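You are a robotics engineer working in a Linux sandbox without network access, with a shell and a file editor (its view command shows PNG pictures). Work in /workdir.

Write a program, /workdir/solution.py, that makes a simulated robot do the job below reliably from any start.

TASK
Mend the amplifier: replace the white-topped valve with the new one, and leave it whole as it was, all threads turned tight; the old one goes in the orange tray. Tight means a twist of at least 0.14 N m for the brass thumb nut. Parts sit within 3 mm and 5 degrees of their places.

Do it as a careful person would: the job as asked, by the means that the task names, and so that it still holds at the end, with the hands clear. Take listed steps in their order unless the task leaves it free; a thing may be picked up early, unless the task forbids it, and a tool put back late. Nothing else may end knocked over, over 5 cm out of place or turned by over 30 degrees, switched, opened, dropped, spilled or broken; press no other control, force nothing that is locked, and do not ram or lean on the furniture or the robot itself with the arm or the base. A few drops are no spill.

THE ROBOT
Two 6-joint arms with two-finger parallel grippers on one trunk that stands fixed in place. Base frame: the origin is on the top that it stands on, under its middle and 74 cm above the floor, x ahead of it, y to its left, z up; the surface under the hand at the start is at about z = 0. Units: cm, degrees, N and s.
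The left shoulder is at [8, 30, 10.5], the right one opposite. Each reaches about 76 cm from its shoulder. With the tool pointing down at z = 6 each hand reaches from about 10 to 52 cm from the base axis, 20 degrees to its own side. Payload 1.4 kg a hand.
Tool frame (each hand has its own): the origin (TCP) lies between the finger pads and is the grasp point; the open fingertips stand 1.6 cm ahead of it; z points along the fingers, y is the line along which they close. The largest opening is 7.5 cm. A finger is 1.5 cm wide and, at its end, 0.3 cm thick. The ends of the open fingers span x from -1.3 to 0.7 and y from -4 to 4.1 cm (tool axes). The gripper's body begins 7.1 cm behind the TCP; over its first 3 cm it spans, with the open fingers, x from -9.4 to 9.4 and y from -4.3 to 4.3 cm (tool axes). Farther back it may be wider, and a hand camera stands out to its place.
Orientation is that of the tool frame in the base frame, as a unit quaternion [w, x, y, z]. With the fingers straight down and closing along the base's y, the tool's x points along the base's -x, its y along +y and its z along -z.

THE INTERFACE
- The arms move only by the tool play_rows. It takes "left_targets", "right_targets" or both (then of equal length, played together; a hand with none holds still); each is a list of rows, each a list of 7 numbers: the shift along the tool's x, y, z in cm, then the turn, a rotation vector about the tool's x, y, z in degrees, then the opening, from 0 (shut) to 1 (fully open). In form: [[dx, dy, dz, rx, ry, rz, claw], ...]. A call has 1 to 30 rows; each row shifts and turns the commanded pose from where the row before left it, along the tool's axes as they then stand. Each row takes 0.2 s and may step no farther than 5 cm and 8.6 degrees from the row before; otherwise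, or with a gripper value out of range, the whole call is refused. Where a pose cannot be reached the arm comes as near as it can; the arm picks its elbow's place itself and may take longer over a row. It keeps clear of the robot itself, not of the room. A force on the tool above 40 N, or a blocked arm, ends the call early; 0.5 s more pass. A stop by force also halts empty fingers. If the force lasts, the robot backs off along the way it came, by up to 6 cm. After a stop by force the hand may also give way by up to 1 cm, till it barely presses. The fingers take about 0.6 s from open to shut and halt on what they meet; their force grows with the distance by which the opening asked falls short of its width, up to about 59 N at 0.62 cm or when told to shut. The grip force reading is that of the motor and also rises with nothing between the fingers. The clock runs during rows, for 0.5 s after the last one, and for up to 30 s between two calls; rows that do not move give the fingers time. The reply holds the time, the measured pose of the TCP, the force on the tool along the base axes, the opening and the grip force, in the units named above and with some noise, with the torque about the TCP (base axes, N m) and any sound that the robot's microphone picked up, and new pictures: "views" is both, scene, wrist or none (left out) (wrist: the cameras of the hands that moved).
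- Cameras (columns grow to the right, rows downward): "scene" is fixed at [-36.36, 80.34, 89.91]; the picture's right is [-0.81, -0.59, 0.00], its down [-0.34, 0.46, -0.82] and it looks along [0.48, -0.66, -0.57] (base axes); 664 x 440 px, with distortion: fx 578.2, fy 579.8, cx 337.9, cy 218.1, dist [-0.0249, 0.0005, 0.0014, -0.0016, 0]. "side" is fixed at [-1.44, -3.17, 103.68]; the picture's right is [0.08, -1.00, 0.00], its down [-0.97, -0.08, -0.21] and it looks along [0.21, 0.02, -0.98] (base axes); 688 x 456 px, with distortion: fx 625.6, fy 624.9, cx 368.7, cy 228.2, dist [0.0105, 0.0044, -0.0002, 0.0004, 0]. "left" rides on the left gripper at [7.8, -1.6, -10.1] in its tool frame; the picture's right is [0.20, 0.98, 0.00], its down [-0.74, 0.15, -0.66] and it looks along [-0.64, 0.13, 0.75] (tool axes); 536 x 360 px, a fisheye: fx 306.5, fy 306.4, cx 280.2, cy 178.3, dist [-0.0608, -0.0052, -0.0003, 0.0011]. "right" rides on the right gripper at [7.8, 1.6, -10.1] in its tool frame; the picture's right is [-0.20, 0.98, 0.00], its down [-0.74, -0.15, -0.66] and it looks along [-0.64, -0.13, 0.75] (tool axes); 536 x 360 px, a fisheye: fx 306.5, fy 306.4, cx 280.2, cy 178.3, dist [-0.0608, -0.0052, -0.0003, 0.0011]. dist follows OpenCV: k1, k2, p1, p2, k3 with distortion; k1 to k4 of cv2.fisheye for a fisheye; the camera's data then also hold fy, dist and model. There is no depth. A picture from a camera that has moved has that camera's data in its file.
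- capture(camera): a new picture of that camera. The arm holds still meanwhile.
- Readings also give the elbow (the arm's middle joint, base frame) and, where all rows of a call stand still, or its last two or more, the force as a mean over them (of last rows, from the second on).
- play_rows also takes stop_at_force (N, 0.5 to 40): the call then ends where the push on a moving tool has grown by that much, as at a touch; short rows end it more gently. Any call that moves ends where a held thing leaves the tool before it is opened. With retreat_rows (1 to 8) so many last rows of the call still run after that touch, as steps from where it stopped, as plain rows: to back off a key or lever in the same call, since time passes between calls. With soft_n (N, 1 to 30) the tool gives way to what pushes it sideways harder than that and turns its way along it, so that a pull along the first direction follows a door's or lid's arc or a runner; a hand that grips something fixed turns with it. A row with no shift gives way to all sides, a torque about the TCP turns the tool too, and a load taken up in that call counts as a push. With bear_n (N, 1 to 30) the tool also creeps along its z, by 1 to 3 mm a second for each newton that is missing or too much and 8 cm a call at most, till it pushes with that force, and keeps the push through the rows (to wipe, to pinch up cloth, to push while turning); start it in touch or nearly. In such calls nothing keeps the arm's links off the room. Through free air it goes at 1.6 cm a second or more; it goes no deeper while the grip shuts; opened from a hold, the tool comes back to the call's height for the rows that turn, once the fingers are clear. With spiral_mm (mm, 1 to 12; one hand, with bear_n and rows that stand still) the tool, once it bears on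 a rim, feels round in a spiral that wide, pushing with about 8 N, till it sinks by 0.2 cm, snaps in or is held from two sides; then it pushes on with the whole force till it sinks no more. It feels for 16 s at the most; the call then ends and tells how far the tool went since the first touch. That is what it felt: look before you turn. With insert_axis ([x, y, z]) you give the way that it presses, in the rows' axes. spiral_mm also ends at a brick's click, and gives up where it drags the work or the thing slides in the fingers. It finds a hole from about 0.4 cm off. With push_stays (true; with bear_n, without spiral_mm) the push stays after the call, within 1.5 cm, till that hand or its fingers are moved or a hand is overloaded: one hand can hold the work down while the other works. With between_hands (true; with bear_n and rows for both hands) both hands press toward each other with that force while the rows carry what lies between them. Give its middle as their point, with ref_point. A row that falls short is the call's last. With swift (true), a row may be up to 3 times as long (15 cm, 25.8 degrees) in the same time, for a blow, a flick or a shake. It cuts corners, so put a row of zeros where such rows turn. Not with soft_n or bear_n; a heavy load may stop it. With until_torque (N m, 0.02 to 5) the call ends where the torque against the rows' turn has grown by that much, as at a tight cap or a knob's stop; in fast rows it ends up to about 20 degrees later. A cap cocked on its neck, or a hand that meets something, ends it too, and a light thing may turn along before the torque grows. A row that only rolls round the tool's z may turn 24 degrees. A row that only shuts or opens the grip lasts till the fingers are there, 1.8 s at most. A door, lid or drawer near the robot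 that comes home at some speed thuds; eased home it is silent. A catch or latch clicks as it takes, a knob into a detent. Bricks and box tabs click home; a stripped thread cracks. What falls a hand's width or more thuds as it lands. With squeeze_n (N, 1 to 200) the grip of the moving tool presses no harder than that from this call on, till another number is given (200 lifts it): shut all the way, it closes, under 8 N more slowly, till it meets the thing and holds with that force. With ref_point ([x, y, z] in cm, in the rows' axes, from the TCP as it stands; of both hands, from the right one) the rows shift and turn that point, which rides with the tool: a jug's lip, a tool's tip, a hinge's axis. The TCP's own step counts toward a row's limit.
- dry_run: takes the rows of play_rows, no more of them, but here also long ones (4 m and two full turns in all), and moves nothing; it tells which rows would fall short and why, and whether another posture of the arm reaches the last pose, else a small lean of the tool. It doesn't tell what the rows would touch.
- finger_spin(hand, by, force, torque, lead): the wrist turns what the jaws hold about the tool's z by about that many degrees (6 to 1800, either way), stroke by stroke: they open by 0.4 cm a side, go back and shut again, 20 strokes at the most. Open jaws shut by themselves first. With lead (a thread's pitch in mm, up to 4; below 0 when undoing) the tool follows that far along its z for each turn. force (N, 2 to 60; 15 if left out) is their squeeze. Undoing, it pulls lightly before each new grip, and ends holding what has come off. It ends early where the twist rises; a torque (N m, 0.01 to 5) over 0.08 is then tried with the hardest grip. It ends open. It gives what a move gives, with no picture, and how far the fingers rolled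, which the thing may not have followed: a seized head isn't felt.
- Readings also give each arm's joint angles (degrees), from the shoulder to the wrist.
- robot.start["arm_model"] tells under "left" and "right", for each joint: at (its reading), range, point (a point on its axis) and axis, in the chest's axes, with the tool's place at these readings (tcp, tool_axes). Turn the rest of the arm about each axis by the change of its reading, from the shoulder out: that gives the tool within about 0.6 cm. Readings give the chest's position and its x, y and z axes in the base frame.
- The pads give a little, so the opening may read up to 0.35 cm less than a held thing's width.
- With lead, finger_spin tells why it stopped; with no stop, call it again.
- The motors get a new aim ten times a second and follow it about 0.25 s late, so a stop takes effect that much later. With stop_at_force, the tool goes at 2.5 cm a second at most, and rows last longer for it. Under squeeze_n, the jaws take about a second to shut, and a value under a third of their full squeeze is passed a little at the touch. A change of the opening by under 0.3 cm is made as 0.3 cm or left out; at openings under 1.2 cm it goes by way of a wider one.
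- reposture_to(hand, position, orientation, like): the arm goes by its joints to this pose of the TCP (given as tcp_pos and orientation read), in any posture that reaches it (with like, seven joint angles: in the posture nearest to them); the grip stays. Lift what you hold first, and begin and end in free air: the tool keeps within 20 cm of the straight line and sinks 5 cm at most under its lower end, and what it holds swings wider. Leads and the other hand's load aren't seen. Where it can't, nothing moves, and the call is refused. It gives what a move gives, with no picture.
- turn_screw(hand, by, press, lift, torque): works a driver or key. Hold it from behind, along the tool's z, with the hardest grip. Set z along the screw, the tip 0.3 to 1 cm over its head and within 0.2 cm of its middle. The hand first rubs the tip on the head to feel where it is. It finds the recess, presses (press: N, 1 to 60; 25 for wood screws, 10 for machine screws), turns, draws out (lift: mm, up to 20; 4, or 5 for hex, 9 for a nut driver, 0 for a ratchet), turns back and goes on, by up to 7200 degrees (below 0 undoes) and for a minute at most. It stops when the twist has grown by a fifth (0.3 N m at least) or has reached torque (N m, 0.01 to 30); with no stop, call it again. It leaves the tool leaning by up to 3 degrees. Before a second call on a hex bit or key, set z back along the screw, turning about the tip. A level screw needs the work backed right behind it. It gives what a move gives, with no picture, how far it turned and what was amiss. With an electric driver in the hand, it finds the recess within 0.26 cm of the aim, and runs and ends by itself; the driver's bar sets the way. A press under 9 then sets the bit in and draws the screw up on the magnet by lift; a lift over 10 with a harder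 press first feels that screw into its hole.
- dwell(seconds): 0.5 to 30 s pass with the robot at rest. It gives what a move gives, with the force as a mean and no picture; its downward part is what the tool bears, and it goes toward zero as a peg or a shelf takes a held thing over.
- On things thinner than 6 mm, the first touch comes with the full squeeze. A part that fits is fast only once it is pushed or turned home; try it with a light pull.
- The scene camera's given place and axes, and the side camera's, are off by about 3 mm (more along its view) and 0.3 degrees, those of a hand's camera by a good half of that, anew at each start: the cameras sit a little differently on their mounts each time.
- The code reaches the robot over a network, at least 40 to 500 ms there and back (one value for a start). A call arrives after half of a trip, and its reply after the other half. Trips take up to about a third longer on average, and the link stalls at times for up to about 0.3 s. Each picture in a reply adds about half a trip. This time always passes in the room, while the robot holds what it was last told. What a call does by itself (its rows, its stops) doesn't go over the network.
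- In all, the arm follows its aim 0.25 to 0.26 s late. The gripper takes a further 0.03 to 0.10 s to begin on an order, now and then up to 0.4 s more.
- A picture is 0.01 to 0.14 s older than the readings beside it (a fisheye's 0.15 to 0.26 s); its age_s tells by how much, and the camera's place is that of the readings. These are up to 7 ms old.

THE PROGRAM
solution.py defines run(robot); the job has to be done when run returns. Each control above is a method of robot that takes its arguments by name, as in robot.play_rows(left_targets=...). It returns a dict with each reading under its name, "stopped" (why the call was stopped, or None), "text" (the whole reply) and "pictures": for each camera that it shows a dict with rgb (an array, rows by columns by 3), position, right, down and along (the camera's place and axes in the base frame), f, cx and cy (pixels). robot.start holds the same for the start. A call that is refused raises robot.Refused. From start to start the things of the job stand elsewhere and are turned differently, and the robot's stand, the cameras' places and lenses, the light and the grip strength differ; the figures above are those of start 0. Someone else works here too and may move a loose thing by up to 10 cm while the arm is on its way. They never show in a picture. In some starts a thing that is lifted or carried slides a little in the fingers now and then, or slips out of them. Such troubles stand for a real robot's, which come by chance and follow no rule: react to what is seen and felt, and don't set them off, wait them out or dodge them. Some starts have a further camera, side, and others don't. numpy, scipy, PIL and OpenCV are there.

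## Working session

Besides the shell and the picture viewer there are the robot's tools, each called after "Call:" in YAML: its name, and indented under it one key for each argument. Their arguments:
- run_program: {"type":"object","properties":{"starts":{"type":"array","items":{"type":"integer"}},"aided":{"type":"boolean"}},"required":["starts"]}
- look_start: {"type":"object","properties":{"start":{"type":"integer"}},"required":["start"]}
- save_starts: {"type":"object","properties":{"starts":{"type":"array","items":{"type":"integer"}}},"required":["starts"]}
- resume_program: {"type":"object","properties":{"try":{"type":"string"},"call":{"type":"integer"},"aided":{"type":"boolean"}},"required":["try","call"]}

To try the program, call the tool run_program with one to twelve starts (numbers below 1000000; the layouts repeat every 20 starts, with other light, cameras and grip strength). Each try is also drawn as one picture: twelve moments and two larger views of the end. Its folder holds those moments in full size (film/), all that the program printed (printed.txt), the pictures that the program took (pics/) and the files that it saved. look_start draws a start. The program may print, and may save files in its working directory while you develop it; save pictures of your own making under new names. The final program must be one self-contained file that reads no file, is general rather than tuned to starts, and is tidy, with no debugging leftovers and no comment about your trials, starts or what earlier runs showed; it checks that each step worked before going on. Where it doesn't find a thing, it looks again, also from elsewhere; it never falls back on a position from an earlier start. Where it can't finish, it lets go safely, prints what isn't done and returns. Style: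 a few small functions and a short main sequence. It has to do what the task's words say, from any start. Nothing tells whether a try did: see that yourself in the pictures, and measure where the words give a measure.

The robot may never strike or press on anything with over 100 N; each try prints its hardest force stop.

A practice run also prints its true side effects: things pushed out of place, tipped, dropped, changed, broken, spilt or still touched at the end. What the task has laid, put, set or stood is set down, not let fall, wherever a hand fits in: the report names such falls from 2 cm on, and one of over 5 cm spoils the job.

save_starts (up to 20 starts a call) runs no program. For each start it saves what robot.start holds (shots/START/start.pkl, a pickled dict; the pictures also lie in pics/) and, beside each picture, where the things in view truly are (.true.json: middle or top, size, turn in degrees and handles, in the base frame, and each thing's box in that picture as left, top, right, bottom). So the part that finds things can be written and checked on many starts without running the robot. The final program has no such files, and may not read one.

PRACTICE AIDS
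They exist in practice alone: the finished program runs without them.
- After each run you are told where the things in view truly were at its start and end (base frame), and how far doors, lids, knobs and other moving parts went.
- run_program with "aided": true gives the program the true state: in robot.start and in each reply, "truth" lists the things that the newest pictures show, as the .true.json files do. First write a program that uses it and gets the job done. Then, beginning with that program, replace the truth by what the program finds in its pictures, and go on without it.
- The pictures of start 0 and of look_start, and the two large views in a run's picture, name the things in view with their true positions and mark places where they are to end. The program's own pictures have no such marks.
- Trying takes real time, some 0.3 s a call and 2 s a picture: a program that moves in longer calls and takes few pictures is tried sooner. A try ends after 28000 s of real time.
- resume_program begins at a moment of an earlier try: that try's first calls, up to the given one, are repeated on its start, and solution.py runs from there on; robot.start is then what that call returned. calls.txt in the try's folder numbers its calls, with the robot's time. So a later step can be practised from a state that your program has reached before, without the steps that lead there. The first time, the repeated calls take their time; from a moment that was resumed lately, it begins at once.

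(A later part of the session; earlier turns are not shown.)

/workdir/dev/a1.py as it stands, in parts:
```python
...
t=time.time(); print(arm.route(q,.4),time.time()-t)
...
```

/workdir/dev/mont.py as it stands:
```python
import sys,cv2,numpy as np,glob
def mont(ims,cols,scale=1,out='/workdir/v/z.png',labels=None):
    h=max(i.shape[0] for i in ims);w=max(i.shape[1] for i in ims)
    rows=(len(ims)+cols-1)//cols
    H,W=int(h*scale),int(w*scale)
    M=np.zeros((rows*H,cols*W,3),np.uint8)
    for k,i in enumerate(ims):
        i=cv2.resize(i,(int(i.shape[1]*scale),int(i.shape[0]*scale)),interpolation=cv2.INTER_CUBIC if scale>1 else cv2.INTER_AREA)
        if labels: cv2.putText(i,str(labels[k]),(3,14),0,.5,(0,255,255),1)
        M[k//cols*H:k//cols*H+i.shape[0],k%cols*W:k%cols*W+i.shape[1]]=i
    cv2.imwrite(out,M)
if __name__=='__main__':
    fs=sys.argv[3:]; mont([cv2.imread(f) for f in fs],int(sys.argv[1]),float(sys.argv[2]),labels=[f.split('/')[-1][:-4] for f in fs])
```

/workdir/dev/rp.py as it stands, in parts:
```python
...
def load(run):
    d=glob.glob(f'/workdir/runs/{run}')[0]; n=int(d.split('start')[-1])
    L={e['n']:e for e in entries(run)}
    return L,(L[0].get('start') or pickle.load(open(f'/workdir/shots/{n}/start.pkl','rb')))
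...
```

```bash
cd /workdir/dev; cat moved.py calls.py show.py; timeout 300 python3 moved.py 024_start21 1.0 thumb_nut | head -40
```

```text
"""moved.py run [min cm]: when things moved, by the logged truth"""
import sys,glob,pickle,numpy as np
d=glob.glob(f'/workdir/runs/{sys.argv[1]}')[0]; thr=float(sys.argv[2]) if len(sys.argv)>2 else .25
only=sys.argv[3:] 
from lib import entries
L=entries(sys.argv[1]); last={}; t=0
for e in L:
    r=e.get('reply') or e.get('start') or {}; t=r.get('time',t)
    by={}
    for x in r.get('truth',[]):
        if 'centre' in x: by.setdefault(x['name'],[]).append(x)
    for name,xs in by.items():
        if only and not any(o in name for o in only): continue
        if not only and name in('valve','brass thumb nut','valve guard','white-topped valve') or 'knob' in name: continue
        for x in xs:
            old=last.setdefault(name,[]); c=np.array(x['centre'])
            k=min(range(len(old)),key=lambda k:np.linalg.norm(old[k][0]-c),default=None)
            if k is None or np.linalg.norm(old[k][0]-c)>thr:
                if k is not None and e['n']: print('#%d t%.0f'%(e['n'],t),name,c,x.get('yaw'),x.get('tilt'),'| nearest',old[k][0],'seen at #%d'%old[k][1])
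                old.append([c,e['n']])
            else: old[k][1]=e['n']
"""calls.py run lo hi [truthname]"""
from rp import *
L,st=load(sys.argv[1])
for n in range(int(sys.argv[2]),int(sys.argv[3])+1):
    e=L[n]; r=e['reply']; a=e['args']; s=a.get('hand') or a.get('camera') or ('left' if 'left_targets' in a else 'right'); rows=a.get(s+'_targets',[])
    tr=[(x['centre'],x['yaw'],x['tilt']) for x in r.get('truth',[]) if x['name'] in sys.argv[4:] and 'centre' in x] or ''
    if e['control']=='capture': print(n,'look',s); continue
    print(n,r['time'],s[0],len(rows),r.get(s+'_tcp_pos'),'w',r.get(s+'_gripper_width'),'g',r.get(s+'_grasp_force'),'F',r.get(s+'_force'),tr)
"""show.py run cols scale crop|- call numbers... (suffix r: raw)"""
from lib import *
L={e['n']:e for e in entries(sys.argv[1])}
crop=None if sys.argv[4]=='-' else eval(sys.argv[4]); ims=[]
for n in sys.argv[5:]:
    e=L[int(n.rstrip('r'))]; p=list(e['reply']['pictures'].values())[0]; f=e.get('fits',[dict(uv=[],good=[])])[-1]
    ims.append(draw(p['rgb'],[] if n.endswith('r') else f['uv'],f['good'],float(sys.argv[3]),crop))
mont(ims,int(sys.argv[2]),labels=sys.argv[5:])
```

```bash
cd /workdir/dev; timeout 200 python3 show.py 024_start21 3 0.8 - 209 234 238 241 249 247 2>&1 | tail -3; timeout 200 python3 calls.py 024_start21 234 252 "brass thumb nut" | cut -c1-200 | head -30
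```

```text
234 look left
235 525.5 l 1 [40.88, 18.3, 2.14] w 3.51 g 0.1 F [0.1, -0.2, 0.6] [([40.8, 17.9, 0.8], -14.0, 180), ([23.4, -5.7, 15.5], -64.0, 0)]
236 527.4 l 1 [40.96, 18.23, 2.13] w 2.0 g 21.6 F [1.0, -0.9, 0.7] [([40.9, 17.8, 0.8], -14.0, 180), ([23.4, -5.7, 15.5], -64.0, 0)]
237 529.2 l 5 [40.91, 18.25, 3.61] w 2.0 g 22.1 F [-0.3, 0.4, -2.5] [([40.9, 17.9, 2.2], -14.0, 179), ([23.4, -5.7, 15.5], -64.0, 0)]
238 look left
239 536.9 l 30 [33.61, 37.25, 8.23] w 2.0 g 21.4 F [-3.3, 1.2, 0.8] [([33.7, 37.4, 6.8], 86.0, 173), ([23.4, -5.7, 15.5], -64.0, 0)]
240 538.7 l 4 [31.51, 35.9, 4.23] w 2.0 g 21.5 F [1.3, 1.7, 1.1] [([31.5, 36.0, 2.7], 88.0, 180), ([23.4, -5.7, 15.5], -64.0, 0)]
241 look left
242 540.8 l 3 [31.55, 36.03, 2.86] w 2.0 g 21.3 F [-0.3, -0.7, 3.4] [([31.6, 36.0, 1.3], 88.0, 180), ([23.4, -5.7, 15.5], -64.0, 0)]
243 542.2 l 3 [31.52, 35.93, 2.29] w 2.0 g 22.3 F [0.0, 0.1, 3.4] [([31.6, 36.0, 0.8], 88.0, 180), ([23.4, -5.7, 15.5], -64.0, 0)]
244 543.5 l 1 [31.45, 35.9, 2.22] w 3.51 g 0.1 F [-0.8, 0.2, 1.1] [([31.6, 36.0, 0.8], 88.0, 180), ([23.4, -5.7, 15.5], -64.0, 0)]
245 545.1 l 4 [31.52, 35.89, 3.86] w 3.51 g 0.0 F [-0.4, 0.5, -2.1] [([31.6, 36.0, 0.8], 88.0, 180), ([23.4, -5.7, 15.5], -64.0, 0)]
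246 look scene
247 look side
248 552.9 l 27 [25.68, 37.72, 19.27] w 7.51 g 0.0 F [1.5, 1.1, 1.8] [([31.6, 36.0, 0.8], 88.0, 180), ([23.4, -5.7, 15.5], -64.0, 0)]
249 look left
250 556.4 l 9 [24.11, 39.92, 10.87] w 7.51 g 0.0 F [-1.0, 0.7, 1.8] [([31.6, 36.0, 0.8], 88.0, 180), ([23.4, -5.7, 15.5], -64.0, 0)]
251 look left
252 560.2 l 7 [31.66, 43.25, 10.83] w 7.51 g 0.0 F [-1.3, -0.6, -1.1] [([31.6, 36.0, 0.8], 88.0, 180), ([23.4, -5.7, 15.5], -64.0, 0)]
```

View /workdir/v/z.png

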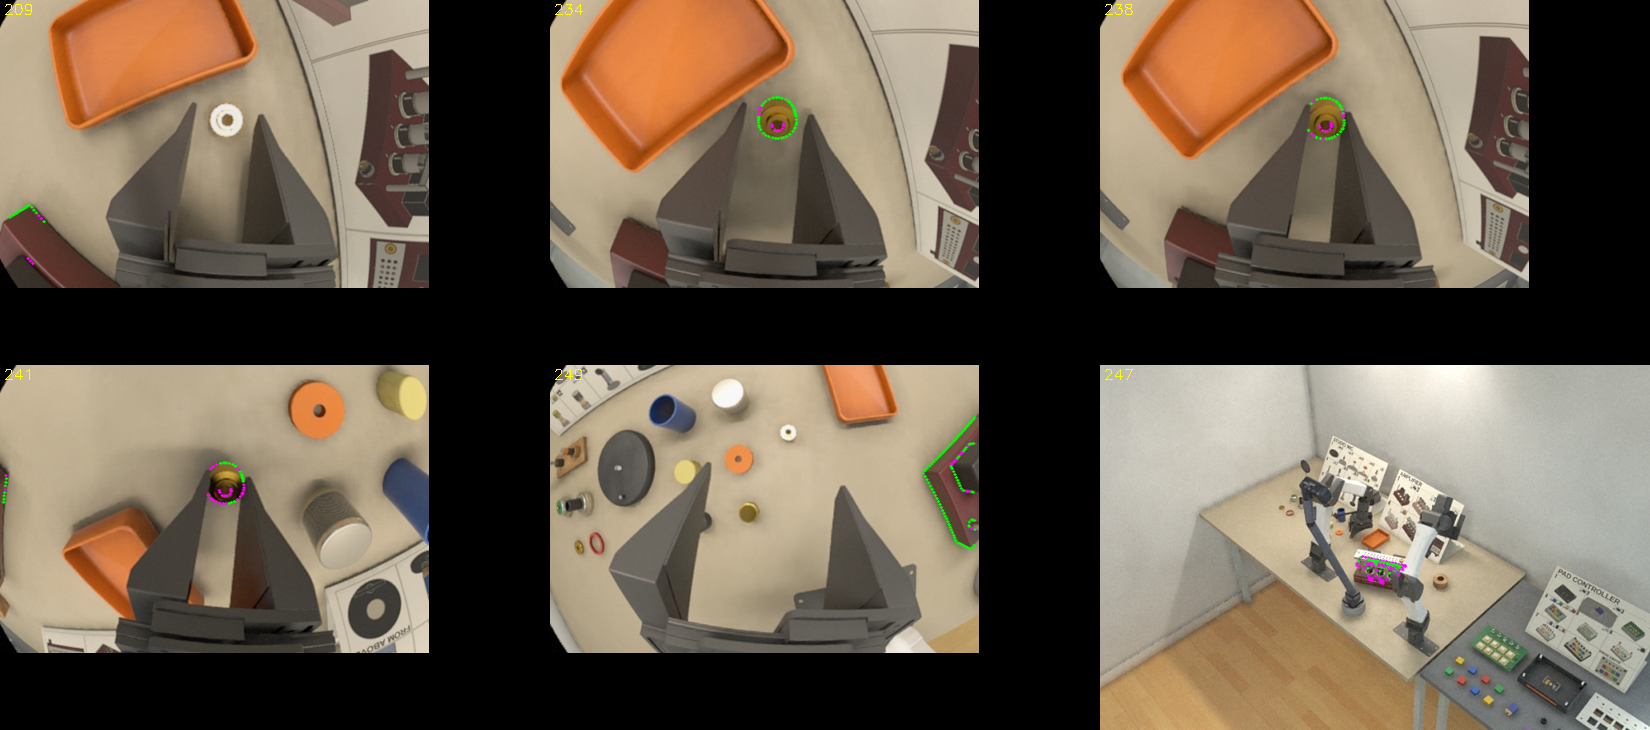

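```bash
cd /workdir; cat src/c_vision.py; sed -n 1,30p src/b_shapes.py; grep -n "def nut_solids" -A8 src/b_shapes.py
```

```text
# ---------------------------------------------------------------- seeing

GAMMA = 2.0


class Belief:
    """The joint Gaussian estimate of all errors, in blocks of six numbers."""

    def __init__(self):
        self.mean, self.cov = np.zeros(0), np.zeros((0, 0))

    def add(self, sigma):
        block = np.arange(6) + len(self.mean)
        self.mean, self.cov = np.pad(self.mean, (0, 6)), np.pad(self.cov, (0, 6))
        self.forget(block, sigma)
        return block

    def forget(self, block, sigma, keep=0.0):
        """Keep only a share of what is known of a block; the rest is drawn anew with this spread."""
        keep = np.broadcast_to(keep, 6)
        self.mean[block] *= keep
        self.cov[block] *= keep[:, None]
        self.cov[:, block] *= keep
        self.loosen(block, sigma * np.sqrt(1 - keep ** 2))

    def loosen(self, block, sigma, axes=np.eye(6)):
        self.cov[np.ix_(block, block)] += axes * np.square(sigma) @ axes.T + 1e-8 * np.eye(6)

    def save(self):
        return self.mean.copy(), self.cov.copy()

    def restore(self, saved):
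        self.mean, self.cov = saved[0].copy(), saved[1].copy()


class Thing:
    """A rigid thing, placed in the base frame or on a parent (another thing or a hand)."""

    def __init__(self, name, solids, belief, **traits):
        self.name, self.solids, self.belief = name, solids, belief
        self.block, self.local, self.parent = belief.add(np.zeros(6)), None, None
        self.round, self.keyed, self.cast, self.seat = False, False, 0, None
        self.__dict__.update(traits)

    def put(self, local, sigma=np.zeros(6), parent=None):
        self.local, self.parent = local, parent
        self.belief.forget(self.block, np.zeros(6))
        self.loosen(sigma)

    def twin(self, belief):
        """A copy in another belief, which stays where this thing now is."""
        return Thing(self.name, self.solids, belief, round=self.round, local=self.pose())

    def move_to(self, parent, sigma):
        """From now on the thing rides on this parent."""
        self.put(inv(parent.pose()) @ self.pose() if parent else self.pose(), sigma, parent)

    def loosen(self, sigma, frame=None):
        """Allow for an unknown shift and turn about the axes of a frame (by default the thing's own)."""
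        D = np.eye(4) if frame is None else inv(self.pose()) @ frame
        axes = np.kron(np.eye(2), D[:3, :3])
        axes[:3, 3:] = np.radians(np.cross(D[:3, 3], D[:3, :3].T).T)
        axes[5] *= not self.round
        self.belief.loosen(self.block, sigma, axes)

    def relative(self, x=None):
        error = (self.belief.mean if x is None else x)[self.block]
        return self.local @ pose(error[:3], error[3:])

    def pose(self, x=None):
        return self.parent.pose(x) @ self.relative(x) if self.parent else self.relative(x)

    def corners(self):
        return np.vstack([solid.points for solid in self.solids])

    def middle(self):
        return apply(self.pose(), (self.corners().min(0) + self.corners().max(0)) / 2)

    def blocks(self):
        return [*self.block, *(self.parent.blocks() if self.parent else [])]


def tones(rgb):
    """Brightness, redness and yellowness on a log scale, where differences do not depend on light and cast."""
    r, g, b = np.moveaxis(np.log(np.asarray(rgb, np.float32) + 14), -1, 0)
    return np.stack([(r + g + b) * 0.1, r - g, g - b], -1)


def sample(image, uv):
    flat = uv.reshape(len(uv), -1, 2).astype(np.float32)
    values = cv2.remap(image, flat, None, cv2.INTER_LINEAR, borderMode=cv2.BORDER_REPLICATE)
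    return values.reshape(uv.shape[:-1] + image.shape[2:])


class View:
    """A picture, its lens, the camera (a Thing) that took it and the balls (x, y, z, radius) that stand in its way."""

    def __init__(self, picture, camera, balls):
        self.rgb = cv2.GaussianBlur(np.asarray(picture["rgb"], np.float32), (0, 0), 0.6)
        self.tones = tones(self.rgb) - camera.cast
        self.light = cv2.GaussianBlur((np.asarray(picture["rgb"], np.float32) / 255) ** GAMMA, (0, 0), 0.6)
        self.size = np.array(self.rgb.shape[1::-1])
        self.focal = np.array([picture["f"], picture.get("fy", picture["f"])])
        self.middle = np.array([picture["cx"], picture["cy"]])
        self.dist = np.asarray(picture.get("dist", np.zeros(5)), float)
        self.fisheye = picture.get("model") == "fisheye"
        self.camera, self.eye = camera, camera.pose()
        self.centres, self.radii = apply(inv(self.eye), balls[:, :3]), balls[:, 3]

    def pixels(self, points):
        """Pixels of points given in the camera's frame."""
        k, flat = self.dist, points[..., :2]
        if self.fisheye:
            t = np.arctan2(norm(flat), points[..., 2])[..., None]
            xy = unit(flat) * t * np.polyval([*k[3::-1], 1], np.minimum(t * t, 3))
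        else:
            xy = flat / np.maximum(points[..., 2:], 1e-3)
            r = np.minimum(np.sum(xy * xy, -1, keepdims=True), 2)
            xy = xy * (np.polyval([k[4], k[1], k[0], 1], r) + 2 * (xy @ k[[3, 2]])[..., None]) + r * k[[3, 2]]
        return xy * self.focal + self.middle

    def rays(self, uv):
        K = np.array([[self.focal[0], 0, self.middle[0]], [0, self.focal[1], self.middle[1]], [0, 0, 1]])
        undistort = cv2.fisheye.undistortPoints if self.fisheye else cv2.undistortPoints
        xy = undistort(np.asarray(uv, float).reshape(-1, 1, 2), K, self.dist)[:, 0]
        return unit(np.c_[xy, np.ones(len(xy))])

    def shows(self, uv, border=4):
        inside = ((uv > border) & (uv < self.size - 1 - border)).all(-1)
        return inside & (norm((uv - self.middle) / self.focal) < 0.93)

    def probe(self, image, points):
        """What an image of this view holds at points of the room, and whether they lie in it."""
        uv = self.pixels(apply(inv(self.eye), points))
        return sample(image, uv), self.shows(uv)


def first_hits(view, things, uv):
    """For each pixel the nearest solid (None for the table or an arm) and its distance."""
    rays, eye = view.rays(uv), view.camera.pose()
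    along = rays @ view.centres.T
    blocked = (along > 0) & (norm(view.centres) ** 2 - along ** 2 < view.radii ** 2)
    solids, depths = [None], [np.where(blocked, along, 1e4).min(1)]
    for thing in things:
        C = inv(thing.pose()) @ eye
        local = rays @ C[:3, :3].T
        for solid in thing.solids:
            solids.append(solid)
            depths.append(solid.depth(C[:3, 3], local))
    return np.array(solids, object)[np.argmin(depths, 0)], np.min(depths, 0)


class Outline:
    """The visible outline of some things in a view, with the change of colour expected across it."""

    def __init__(self, view, things, scene):
        self.view, self.things = view, list(things)
        rows = []
        for k, thing in enumerate(things):
            C = inv(view.camera.pose()) @ thing.pose()
            eye = inv(C)[:3, 3]
            for solid in (s for s in thing.solids if s.seen):
                points, along = solid.outline(eye, 4 * norm(solid.centre - eye) / view.focal[0])
                uv = view.pixels(apply(C, np.stack([points, points + along * 0.01, points * 0.99 + solid.centre * 0.01])))
                out = unit(uv[1] - uv[0])[:, ::-1] * [1, -1]
                out *= np.sign(np.sum(out * (uv[0] - uv[2]), 1))[:, None]
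                rows.append((points, uv[0], out, np.full(len(out), k), np.full(len(out), solid), norm(points - eye)))
        points, uv, out, owner, solid, depth = map(np.concatenate, zip(*rows))
        keep = view.shows(uv)
        hit, far = first_hits(view, scene, np.clip(np.vstack([uv - out * 0.7, uv + out * 2]), 0, view.size))
        (inner, outer), far = hit.reshape(2, -1), far[len(uv):]
        inside = np.array([s.colour for s in solid])
        outside = np.array([s.colour if s else "table" for s in outer])
        jump = tones([COLOURS[c] for c in inside]) - tones([COLOURS[c] for c in outside])
        keep &= (inner == solid) & (norm(jump) > 0.1) & (outside != "glass") & (far > depth - 1)
        self.points, self.out, self.owner, self.solid = points[keep], out[keep], owner[keep], solid[keep]
        self.jump, self.shiny = jump[keep], (np.isin(inside, SHINY) | np.isin(outside, SHINY))[keep]

    def pixels(self, x=None):
        to_camera = inv(self.view.camera.pose(x))
        T = np.array([to_camera @ thing.pose(x) for thing in self.things])[self.owner]
        return self.view.pixels(np.einsum("nij,nj->ni", T[:, :3, :3], self.points) + T[:, :3, 3])

    def jacobian(self, x, free):
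        uv = self.pixels(x)
        return uv, np.stack([self.pixels(x + 1e-3 * step) - uv for step in np.eye(len(x))[free]], -1) * 1e3

    def agreement(self, image, uv, gap):
        """How well (0 to 1) the colours to both sides of the pixels uv[..., point, :] fit the outline."""
        seen = sample(image, uv - self.out * gap) - sample(image, uv + self.out * gap)
        size = np.maximum(norm(self.jump), 0.1)
        along = np.sum(seen * self.jump, -1) / size
        fit = along * np.abs(along) / (norm(seen) + 1e-6) / size
        return np.clip(np.where(self.shiny, np.maximum(fit, np.minimum(norm(seen) * 3, 0.5)), fit) * 1.4, 0, 1)

    def edges(self, uv, reach):
        """The offset in pixels from each point to the fitting edge nearby, and the trust in it."""
        offsets = np.arange(-reach - 0.5, reach + 0.6, 0.5)
        line = uv + offsets[:, None, None] * self.out
        slope = norm(sample(self.view.light, line + self.out * 0.7) - sample(self.view.light, line - self.out * 0.7))
        before, here, after = slope[:-2], slope[1:-1], slope[2:]
        trust = self.agreement(self.view.tones, line[1:-1], 1.6) * here / (here + 0.012) * (here >= before) * (here > after)
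        best = (trust * here ** 0.3 * np.exp(-(offsets[1:-1, None] / reach) ** 2)).argmax(0), np.arange(len(uv))
        peak = 0.25 * (after - before)[best] / np.maximum((2 * here - before - after)[best], 1e-3)
        return offsets[1:-1][best[0]] + np.clip(peak, -0.25, 0.25), trust[best]


def search(outline, belief, free, rounds=7, tries=500):
    """Move the estimate to where the outline fits best, by ever narrower random draws from the prior."""
    uv, J = outline.jacobian(belief.mean, free)
    root = np.linalg.cholesky(belief.cov[np.ix_(free, free)] + 1e-9 * np.eye(len(free)))
    _, gain, modes = np.linalg.svd(J.reshape(-1, len(free)) @ root / np.sqrt(len(uv)), full_matrices=False)
    basis = root @ modes[gain > 1].T
    if gain[0] < 1.5:
        return
    moves, gain = (J @ basis).reshape(-1, basis.shape[1]).T, gain[gain > 1]
    rng, elite = np.random.default_rng(0), np.zeros((1, len(gain)))
    for spread in np.geomspace(1.3 * gain[0], 0.8, rounds):
        blur = np.clip(spread / 3, 1, 4)
        draws = elite[rng.integers(len(elite), size=tries)] + rng.normal(size=(tries, len(gain))) * np.minimum(spread / gain, 1.3)
        draws = np.vstack([elite, draws])
        image = cv2.GaussianBlur(outline.view.tones, (0, 0), blur * 0.7)
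        score = outline.agreement(image, uv + (draws @ moves).reshape(len(draws), -1, 2), 1.5 * blur).mean(1)
        elite = draws[np.argsort(0.002 * np.sum(draws ** 2, 1) - score)[:12]]
    belief.mean[free] += basis @ elite[0]


def fit(view, things, scene, belief):
    """Update the belief from one view. Returns for each thing the share of its outline found, and its length.

    Blur makes a thing look a little larger or smaller all round, so that part of the misses is not used.
    """
    outline = Outline(view, things, scene)
    free = np.unique(view.camera.blocks() + [i for thing in things for i in thing.blocks()])
    prior, P = belief.mean.copy(), belief.cov[:, free]
    if len(outline.owner) >= 8:
        search(outline, belief, free)
    for reach, tolerance, renew in ((4, 2.0, True), (2.5, 1.0, False), (2, 0.6, True)):
        outline = Outline(view, things, scene) if renew else outline
        if len(outline.owner) < 8:
            belief.mean = prior
            return [(0.0, 0)] * len(things)
        uv, J = outline.jacobian(belief.mean, free)
        H = np.einsum("ni,nik->nk", outline.out, J)
        miss, trust = outline.edges(uv, reach)
        wanted = miss + H @ (belief.mean - prior)[free]
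        for _ in range(5):
            weights = (outline.owner == np.arange(len(things))[:, None]) * trust / (1 + (miss / tolerance) ** 2) ** 2
            weighted = H.T * weights.sum(0) - (weights @ H).T / (weights.sum(1) + 1) @ weights
            gain = P @ inv(np.eye(len(free)) + weighted @ H @ P[free])
            belief.mean = prior + gain @ weighted @ wanted
            miss = wanted - H @ (belief.mean - prior)[free]
    shrink = gain @ weighted @ H @ P.T
    belief.cov = belief.cov - (shrink + shrink.T) / 2
    found = (np.abs(miss) < 1) & (trust > 0.2)
    view.last = outline, miss, trust  # DEV
    return [(found[outline.owner == k].sum() / max(1, n), n) for k, n in enumerate(np.bincount(outline.owner, minlength=len(things)))]


# ---------------------------------------------------------------- models of the things

COLOURS = {"table": (165, 150, 125), "maroon": (100, 55, 58), "black": (58, 58, 57), "metal": (165, 165, 165),
           "white": (175, 173, 165), "brass": (170, 130, 30), "wood": (160, 112, 68), "orange": (185, 78, 22),
           "brown": (48, 36, 32), "glass": (110, 102, 88), "getter": (45, 44, 46), "hole": (70, 60, 58),
           "bore": (75, 52, 26), "ivory": (175, 173, 165)}
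SHINY = ["metal", "getter"]


class Solid:
    """A convex piece of a thing. Only a `seen` one gives outlines, only a `hard` one is an obstacle."""

    def __init__(self, points, colour, seen=True, hard=True):
        points = np.asarray(points, float)
        hull = ConvexHull(points)
        self.planes, face = np.unique(hull.equations.round(5) + 0.0, axis=0, return_inverse=True)
        face = face.ravel()
        edges = [(*np.delete(hull.simplices[i], k), face[i], face[j])
                 for i, row in enumerate(hull.neighbors) for k, j in enumerate(row) if face[i] < face[j]]
        self.ends, self.faces = points[np.array(edges)[:, :2]], np.array(edges)[:, 2:]
        self.centre = points.mean(0)
        self.radius = norm(points - self.centre).max()
        self.points, self.colour, self.seen, self.hard = points, colour, seen, hard

    def outline(self, eye, spacing):
        """Points on the silhouette and the direction of the edge at each."""
        facing = (self.planes @ [*eye, 1] > 0)[self.faces]
        a, b = self.ends[facing[:, 0] != facing[:, 1]].transpose(1, 0, 2)
        reach = np.cumsum(norm(b - a))
        if not len(reach):
101:def nut_solids():
102-    return [Solid(rod(1.055, 0.4, NUT_HEIGHT), "brass"), Solid(rod(0.6, 0, 0.4), "brass"),
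103-            Solid(rod(0.31, -0.01, NUT_HEIGHT + 0.01, sides=10), "bore", hard=False)]
104-
105-
106-def valve_solids(top):
107-    dome = [(1.42, 6.62)] + [(1.42 * np.cos(a), 8.1 + 1.52 * np.sin(a)) for a in np.radians([0, 20, 40, 60, 82])]
108-    solids = [Solid(rod(1.485, PIN_LENGTH, 3.8), "brown"), Solid(rod(1.38, 3.8, 6.62, sides=12), "glass", seen=False),
109-              Solid(lathe(dome, sides=16), top, seen=top != "glass"),
```

```bash
cd /workdir; sed -n 1,22p runs/024_start21/log.txt | cut -c1-190 | sed 's/  */ /g'; for r in runs/02[2-4]_*; do echo -n "$(basename $r): "; grep " look s[ic] " $r/log.txt | grep ampli | awk '{k=$3; split($5,a,"/"); if(NF>6){s[k]+=a[1]; n[k]++; l[k]+=a[2]}} END{for(k in s) printf "%s %.2f/%d(%d) ",k,s[k]/n[k],l[k]/n[k],n[k]; print ""}'; done
```

```text
 #0 look le hand 0.80/171
 #0 look ri hand 0.90/167
===== look_round 0 t 10.9 call 4
candidates amplifier [(0.4, 18.5, 7.0, 260), (0.37, 57.0, -47.0, 200), (0.37, 47.5, -47.0, 170), (0.37, 52.5, -45.5, 210)]
recognise amplifier [0.16] [16.67 7.37 0. ] lean 0
recognise amplifier [0.18] [15.19 5.02 -0. ] lean 0
recognise amplifier [0.03] [ 56.04 -42.68 0. ] lean 0
recognise amplifier [0.06] [ 54.84 -43.83 -0. ] lean 0
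recognise amplifier [0.1] [ 44.15 -43.16 -0. ] lean 0
recognise amplifier [0.12] [ 45.88 -43.04 -0. ] lean 0
recognise amplifier [0.04] [ 51.21 -42.91 -0. ] lean 0
recognise amplifier [0.1] [ 49.53 -42.24 -0. ] lean 0
candidates amplifier [(0.42, 18.5, 9.0, 250), (0.38, 57.5, -47.0, 200), (0.38, 52.5, -45.5, 210), (0.37, 47.5, -47.0, 170)]
recognise amplifier [0.18] [17.25 9.38 -0. ] lean 0
recognise amplifier [0.15] [17.6 10.41 0. ] lean 0
recognise amplifier [0.03] [ 56.23 -42.67 -0. ] lean 0
recognise amplifier [0.04] [ 55.31 -43.78 -0. ] lean 0
recognise amplifier [0.04] [ 51.19 -42.9 -0. ] lean 0
recognise amplifier [0.06] [ 51.64 -43.55 -0. ] lean 0
recognise amplifier [0.09] [ 44.17 -43.14 -0. ] lean 0
recognise amplifier [0.12] [ 45.85 -43.03 -0. ] lean 0
candidates amplifier [(0.4, 21.0, 0.5, 330), (0.39, 18.5, 7.0, 260), (0.39, 21.5, 4.5, 290), (0.37, 57.0, -47.0, 200)]
022_start15: sc 0.66/112(6) si 0.78/92(6) 
022_start19: sc 0.83/219(11) si 0.68/253(11) 
022_start20: sc 0.88/118(6) si 0.84/203(6) 
022_start22: sc 0.75/97(5) si 0.68/174(4) 
022_start23: sc 0.80/242(2) si 0.78/218(2) 
022_start25: sc 0.71/92(5) si 0.93/216(3) 
022_start27: sc 0.87/243(2) si 0.85/175(2) 
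022_start29: sc 0.73/137(4) si 0.83/276(5) 
022_start30: sc 0.81/138(6) si 0.71/273(4) 
022_start31: sc 0.85/171(2) si 0.60/72(2) 
022_start33: sc 0.62/72(1) si 0.62/69(1) 
022_start34: sc 0.83/102(2) si 0.82/253(2) 
023_start20: sc 0.88/130(4) si 0.87/200(4) 
023_start28: sc 0.71/238(3) si 0.81/208(3) 
023_start34: sc 0.87/123(6) si 0.87/286(6) 
023_start35: sc 0.83/122(2) si 0.91/181(1) 
023_start37: sc 0.85/71(1) si 0.76/162(1) 
023_start38: sc 0.82/68(1) si 0.92/53(1) 
023_start39: sc 0.92/180(2) si 0.81/188(2) 
023_start41: sc 0.82/189(5) si 0.71/92(3) 
023_start42: sc 0.85/136(4) si 0.67/217(4) 
023_start44: sc 0.53/57(4) si 0.83/135(2) 
023_start46: sc 0.65/62(1) si 0.71/166(1) 
023_start52: sc 0.71/85(7) si 0.69/194(8) 
024_start13: sc 0.71/179(7) si 0.74/103(7) 
024_start21: sc 0.85/132(19) si 0.14/85(36) 
024_start34: sc 0.82/105(2) si 0.84/254(2) 
024_start35: sc 0.82/122(2) si 0.92/181(1) 
024_start37: sc 0.82/73(7) si 0.86/126(8) 
024_start38: sc 0.77/160(3) si 0.83/101(3) 
024_start5: sc 0.72/95(8) si 0.80/168(7) 
024_start56: sc 0.93/208(1) si 0.79/224(1) 
024_start62: sc 0.96/85(2) si 0.69/201(2) 
024_start9: sc 0.67/78(6) si 0.82/223(7) 
```

```bash
cd /workdir; sed -n 23,70p runs/024_start21/log.txt | grep -v viewpoint | cut -c1-150 | sed 's/  */ /g'; cd dev; grep -n "def \|^import\|^from" lib.py | head -30; python3 - <<'E'
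from rp import *
L,st=load('024_start21')
print([(n,e['args']['camera']) for n,e in L.items() if n and n<40 and e['control']=='capture'])
print([(t['name'],t.get('centre'),t.get('yaw')) for t in st['truth'] if 'ampl' in t['name']])
E
```

```text
recognise amplifier [0.47] [18.17 1.59 0. ] lean 0
 #16 look sc ampli 0.49/300
 #19 look ri ampli 0.77/259 guard 0.70/238 nut 0.70/20 nut 0.77/31 valve 0.83/30 valve 0.91/32 valve 0.83/35
 #21 look ri ampli 0.72/203 guard 0.98/327 nut 1.00/6 nut 0.91/32 valve 0.00/0 valve 0.00/0 valve 0.00/0
 #24 look ri ampli 0.69/249 guard 0.97/289 nut 0.77/13 nut 0.82/45 valve 0.00/0 valve 0.00/0 valve 0.00/0
 #27 look le ampli 0.74/302 guard 0.92/287 nut 0.86/37 nut 0.58/24 valve 0.79/24 valve 0.71/24 valve 0.93/14
 #29 look le ampli 0.61/198 guard 0.97/356 nut 1.00/13 nut 0.00/0 valve 0.00/0 valve 0.00/0 valve 0.00/0
 #32 look le ampli 0.71/399 guard 0.94/294 nut 0.00/0 nut 0.40/25 valve 0.81/21 valve 0.78/23 valve 0.85/13
 #32 look le ampli 0.71/399 guard 0.94/294 nut 0.00/0 valve 0.81/21 valve 0.83/23 valve 0.85/13
 #33 look sc ampli 0.85/111 guard 0.97/235 nut 0.64/11 nut 0.90/10 valve 0.71/14 valve 0.71/14 valve 0.71/14
 #34 look si ampli 0.10/60 guard 0.47/207 nut 0.12/8 nut 0.00/0 valve 0.00/9 valve 0.00/9 valve 0.17/6
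 #34 look si guard 0.46/207 nut 0.12/8 nut 0.00/0 valve 0.00/9 valve 0.00/9 valve 0.17/6
 #36 look le ampli 0.40/77 guard 0.00/0 nut 0.00/0 nut 0.00/0 valve 0.00/0 valve 0.00/0 valve 0.00/0
 #36 look le guard 0.00/0 nut 0.00/0 nut 0.00/0 valve 0.00/0 valve 0.00/0 valve 0.00/0
 #39 look ri ampli 0.83/82 guard 0.91/404 nut 0.98/43 nut 0.75/4 valve 1.00/5 valve 1.00/6 valve 0.88/8
 #42 look le ampli 0.85/383 guard 0.83/30 nut 0.00/0 nut 0.00/0 valve 0.62/21 valve 0.59/22 valve 0.59/22
 #44 look le ampli 0.70/113 guard 0.45/31 nut 0.00/0 nut 0.43/14 valve 0.00/0 valve 0.00/0 valve 0.00/0
 #47 look ri ampli 0.51/53 guard 0.00/0 nut 0.00/0 nut 0.00/0 valve 0.00/0 valve 0.00/0 valve 0.00/0
 #49 look ri ampli 0.65/240 guard 0.91/89 nut 0.00/0 nut 0.90/31 valve 0.90/10 valve 0.93/15 valve 0.82/17
candidates valve holder [(0.63, 36.0, -17.5, 0), (0.43, 28.0, 47.5, 0), (0.43, 33.5, 26.0, 0), (0.41, 40.5, 25.5, 0)]
recognise valve holder [0.73] [ 36.12 -18.13 -0. ] lean 0
 #51 look ri holde 0.78/116
candidates new valve [(0.39, 20.0, -17.5, 70), (0.29, 13.5, -45.0, 40), (0.29, 50.5, 47.0, 70), (0.29, 50.5, 47.0, 250)]
recognise new valve [0.81 0.53] [ 17.59 -22.35 1.47] lean 90
recognise new valve [0.77 0.41] [ 17.55 -22.33 1.47] lean 90
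recognise new valve [0.71 0.41] [ 17.62 -22.31 1.47] lean 90
 #57 look ri valve 0.76/55
candidates tray [(0.62, 37.0, 24.5, 270), (0.62, 37.0, 24.5, 90), (0.54, 41.0, 25.0, 0), (0.29, 28.5, 46.5, 350)]
recognise tray [0.89 0.03 0.1 ] [37.05 24.24 -0. ] lean 0
 #60 look le tray 0.96/113
===== take_off 0 t 163.6 call 60
1:import glob,pickle,sys,time
4:from mont import mont
7:    def __getitem__(s,k):
10:def entries(run):
21:def rpose(r,h):
23:def cpose(p): return pose(p['position'],Rotation.from_matrix(np.array([p['right'],p['down'],p['along']]).T).as_matrix())
24:def amp_truth(tr):
30:def draw(rgb,uv,good,s=2,crop=None):
37:def overlay(view,s=2,crop=None):
[(5, 'scene'), (6, 'side'), (7, 'scene'), (8, 'side'), (11, 'scene'), (12, 'side'), (15, 'scene'), (16, 'side'), (19, 'right'), (21, 'right'), (24, 'right'), (27, 'left'), (29, 'left'), (32, 'left'), (33, 'scene'), (34, 'side'), (36, 'left'), (39, 'right')]
[('valve amplifier', [22.0, 4.4, 8.0], -64.0), ('amplifier leaflet', [56.7, 12.5, 13.3], -93.0)]
```

```bash
cd /workdir; for r in runs/02[0-4]_*; do echo -n "$(basename $r): "; sed -n '1,/viewpoint/p' $r/log.txt | grep "^recognise amplifier" | awk '{gsub(/[][]/,"",$3); printf "%s ",$3} END{print ""}' | cut -c1-150; done | awk '{k=$1; sub(/.*_/,"",k); if(!(k in s)){s[k]=1; print}}' | column -c 160
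```

```text
bash: column: command not found
```

```bash
cd /workdir; for r in runs/02[0-4]_*; do echo -n "$(basename $r): "; sed -n '1,/viewpoint/p' $r/log.txt | grep "^recognise amplifier" | awk '{gsub(/[][]/,"",$3); printf "%s ",$3} END{print ""}' | cut -c1-110; done | awk '{k=$1; sub(/.*_/,"",k); if(!(k in s)){s[k]=1; printf "%s | ", $0}}' | sed 's/0.._start//g'; cd dev; python3 show.py 024_start21 3 0.85 - 5r 6r 34 15r 16r 247
```

```text
10: 0.46  | 14: 0.6  | 15: 0.08 0.19 0.12 0.12 0.1 0.36 0.44  | 17: 0.44  | 18: 0.15 0.21 0.51  | 19: 0.5  | 23: 0.54  | 24: 0.49  | 26: 0.54  | 29: 0.36 0.59  | 32: 0.58  | 33: 0.37  | 20: 0.47  | 21: 0.18 0.2 0.04 0.06 0.1 0.14 0.04 0.07 0.17 0.17 0.05 0.05 0.04 0.07 0.09 0.13 0.5  | 22: 0.43  | 25: 0.41  | 27: 0.6  | 28: 0.46  | 30: 0.4  | 31: 0.5  | 34: 0.52  | 35: 0.46  | 37: 0.2 0.16 0.57  | 38: 0.11 0.12 0. 0.09 0.05 0.11 0.1 0.17 0.1 0.12 0.46  | 39: 0.48  | 41: 0.48  | 42: 0.48  | 44: 0.49  | 46: 0.43  | 52: 0.49  | 13: 0.37  | 5: 0.02 0.15 0.14 0.11 0. 0.15 0.21 0.12 0.54  | 56: 0.55  | 62: 0.72  | 9: 0.65  | 
```

View /workdir/v/z.png

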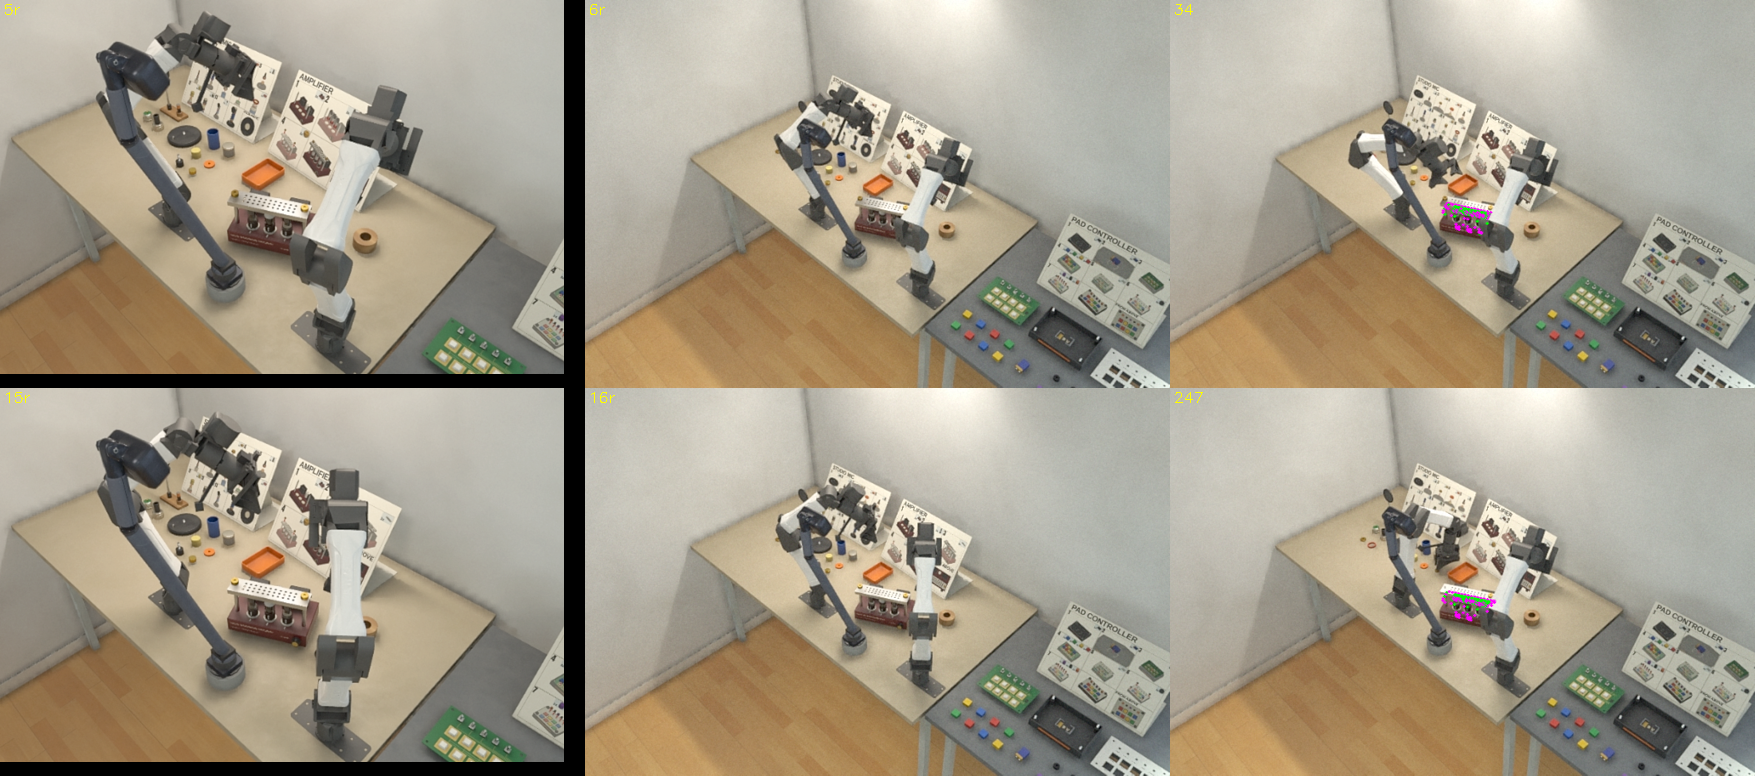

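```bash
cd /workdir
grep -n "play_rows\|reposture\|MISHAP\|nudge" runs/024_start9/log.txt | cut -c1-260 | head -20; echo; grep -n "play_rows\|reposture\|MISHAP" runs/024_start37/log.txt | cut -c1-300 | sed -n '3,14p'; echo; tail -8 runs/024_start5/log.txt | cut -c1-200; tail -5 runs/024_start5/printed.txt | cut -c1-300
```

```text
107:  #201 play_rows 404.3 ['stopped in row 6 (left hand): the held thing left the tool; the commanded pose is now the measured one']
108:MISHAP the thumb nut slipped out of the fingers [('take_off', 1709), ('park', 1521), ('carry', 1884), ('carry', 1496), ('travel', 746), ('run_rows', 717), ('call', 980), ('check_hold', 616)]
235:  #436 play_rows 867.2 ['heard: pop']
277:MISHAP the fingers missed the new valve [('plug_in', 1750), ('bring', 1476), ('park', 1520), ('bring', 1466), ('pick', 1412), ('take', 1382), ('clamp', 1367)]
327:  #548 play_rows 1144.9 ['stopped in row 1 (right hand): the force on the tool passed its limit at 40 N (the readings are from after the stop); the commanded pose is now the measured one']
332:  #552 play_rows 1150.1 ['right hand out of reach, approached as far as the arm can: row 5 (row 5: joint 4 at its end (1 is at the shoulder); short by 0.4 cm and 0.0 degrees)']
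333:MISHAP the right arm was stopped on its way [('plug_in', 1750), ('bring', 1476), ('park', 1524), ('locate', 1205), ('survey', 1103), ('<genexpr>', 1103), ('look_at', 1094), ('travel', 747)]
398:  #651 play_rows 1340.0 ['heard: snap', 'stopped in row 3 (right hand): the force on the tool passed its limit at 40 N (the readings are from after the stop); the commanded pose is now the measured one']

212:MISHAP the new valve slipped out of the fingers [('plug_in', 1750), ('bring', 1472), ('hand_over', 1423), ('travel', 746), ('run_rows', 717), ('call', 980), ('check_hold', 616)]
284:  #470 play_rows 932.4 ['heard: snap']
319:MISHAP the thumb nut slipped out of the fingers [('put_nut_on', 1774), ('lower_onto', 1552), ('carry', 1883), ('jaws', 795), ('call', 980), ('check_hold', 616)]
347:  #565 play_rows 1104.2 ["right hand out of reach, approached as far as the arm can: row 26 (row 26: the arm would meet the robot's body; short by 0.9 cm and 2.0 degrees)"]
348:MISHAP the right arm was stopped on its way [('put_nut_on', 1772), ('bring', 1476), ('park', 1520), ('bring', 1481), ('nudge', 1867), ('nudge', 1451), ('travel', 747)]
381:  #607 play_rows 1214.6 ["right hand out of reach, approached as far as the arm can: row 19 (row 19: the arm would meet the robot's body; short by 1.6 cm and 3.0 degrees)"]
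382:MISHAP the right arm was stopped on its way [('put_nut_on', 1772), ('bring', 1476), ('park', 1520), ('bring', 1481), ('nudge', 1867), ('nudge', 1451), ('travel', 747)]
415:  #650 play_rows 1336.1 ["left hand out of reach, approached as far as the arm can: row 18 (row 18: the arm would meet the robot's body; short by 1.4 cm and 5.0 degrees)"]
416:MISHAP the left arm was stopped on its way [('put_nut_on', 1772), ('bring', 1476), ('park', 1520), ('bring', 1481), ('nudge', 1867), ('nudge', 1451), ('travel', 747)]
449:  #691 play_rows 1447.5 ["right hand out of reach, approached as far as the arm can: row 12 (row 12: the arm would meet the robot's body; short by 0.8 cm and 2.0 degrees)"]
450:MISHAP the right arm was stopped on its way [('put_nut_on', 1772), ('bring', 1476), ('park', 1520), ('bring', 1481), ('nudge', 1867), ('nudge', 1451), ('travel', 747)]
484:  #738 play_rows 1583.7 ["right hand out of reach, approached as far as the arm can: row 15 (row 15: the arm would meet the robot's body; short by 0.3 cm and 1.0 degrees)"]

  #619 look ri ampli 0.81/148 valve 0.00/0 valve 0.89/18
  viewpoint left [54 30  0] 4.2
  #622 look le ampli 0.00/0 valve 0.00/0 valve 0.00/0
  viewpoint right [ 54 -30   0] 4.2
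  #625 look ri ampli 0.49/37 valve 0.00/0 valve 0.00/0
candidates valve [(0.33, 55.0, -7.0, 120), (0.33, 55.0, -13.0, 260), (0.3, 58.5, -29.0, 170), (0.3, 55.0, -25.0, 100)]
  viewpoint right [55.52 -7.91  1.38] 1.6
recognise valve [ 0.22  0.15  0.19  0.19  0.19 -0.75  0.19 -0.65  0.12  0.16  0.19  0.14  0.15  0.29] [54.05  1.13  5.31] lean 90
test drop valve at call 319
#322 the valve slipped out of the fingers
#436 the valve is nowhere to be seen
#531 the valve is nowhere to be seen
```

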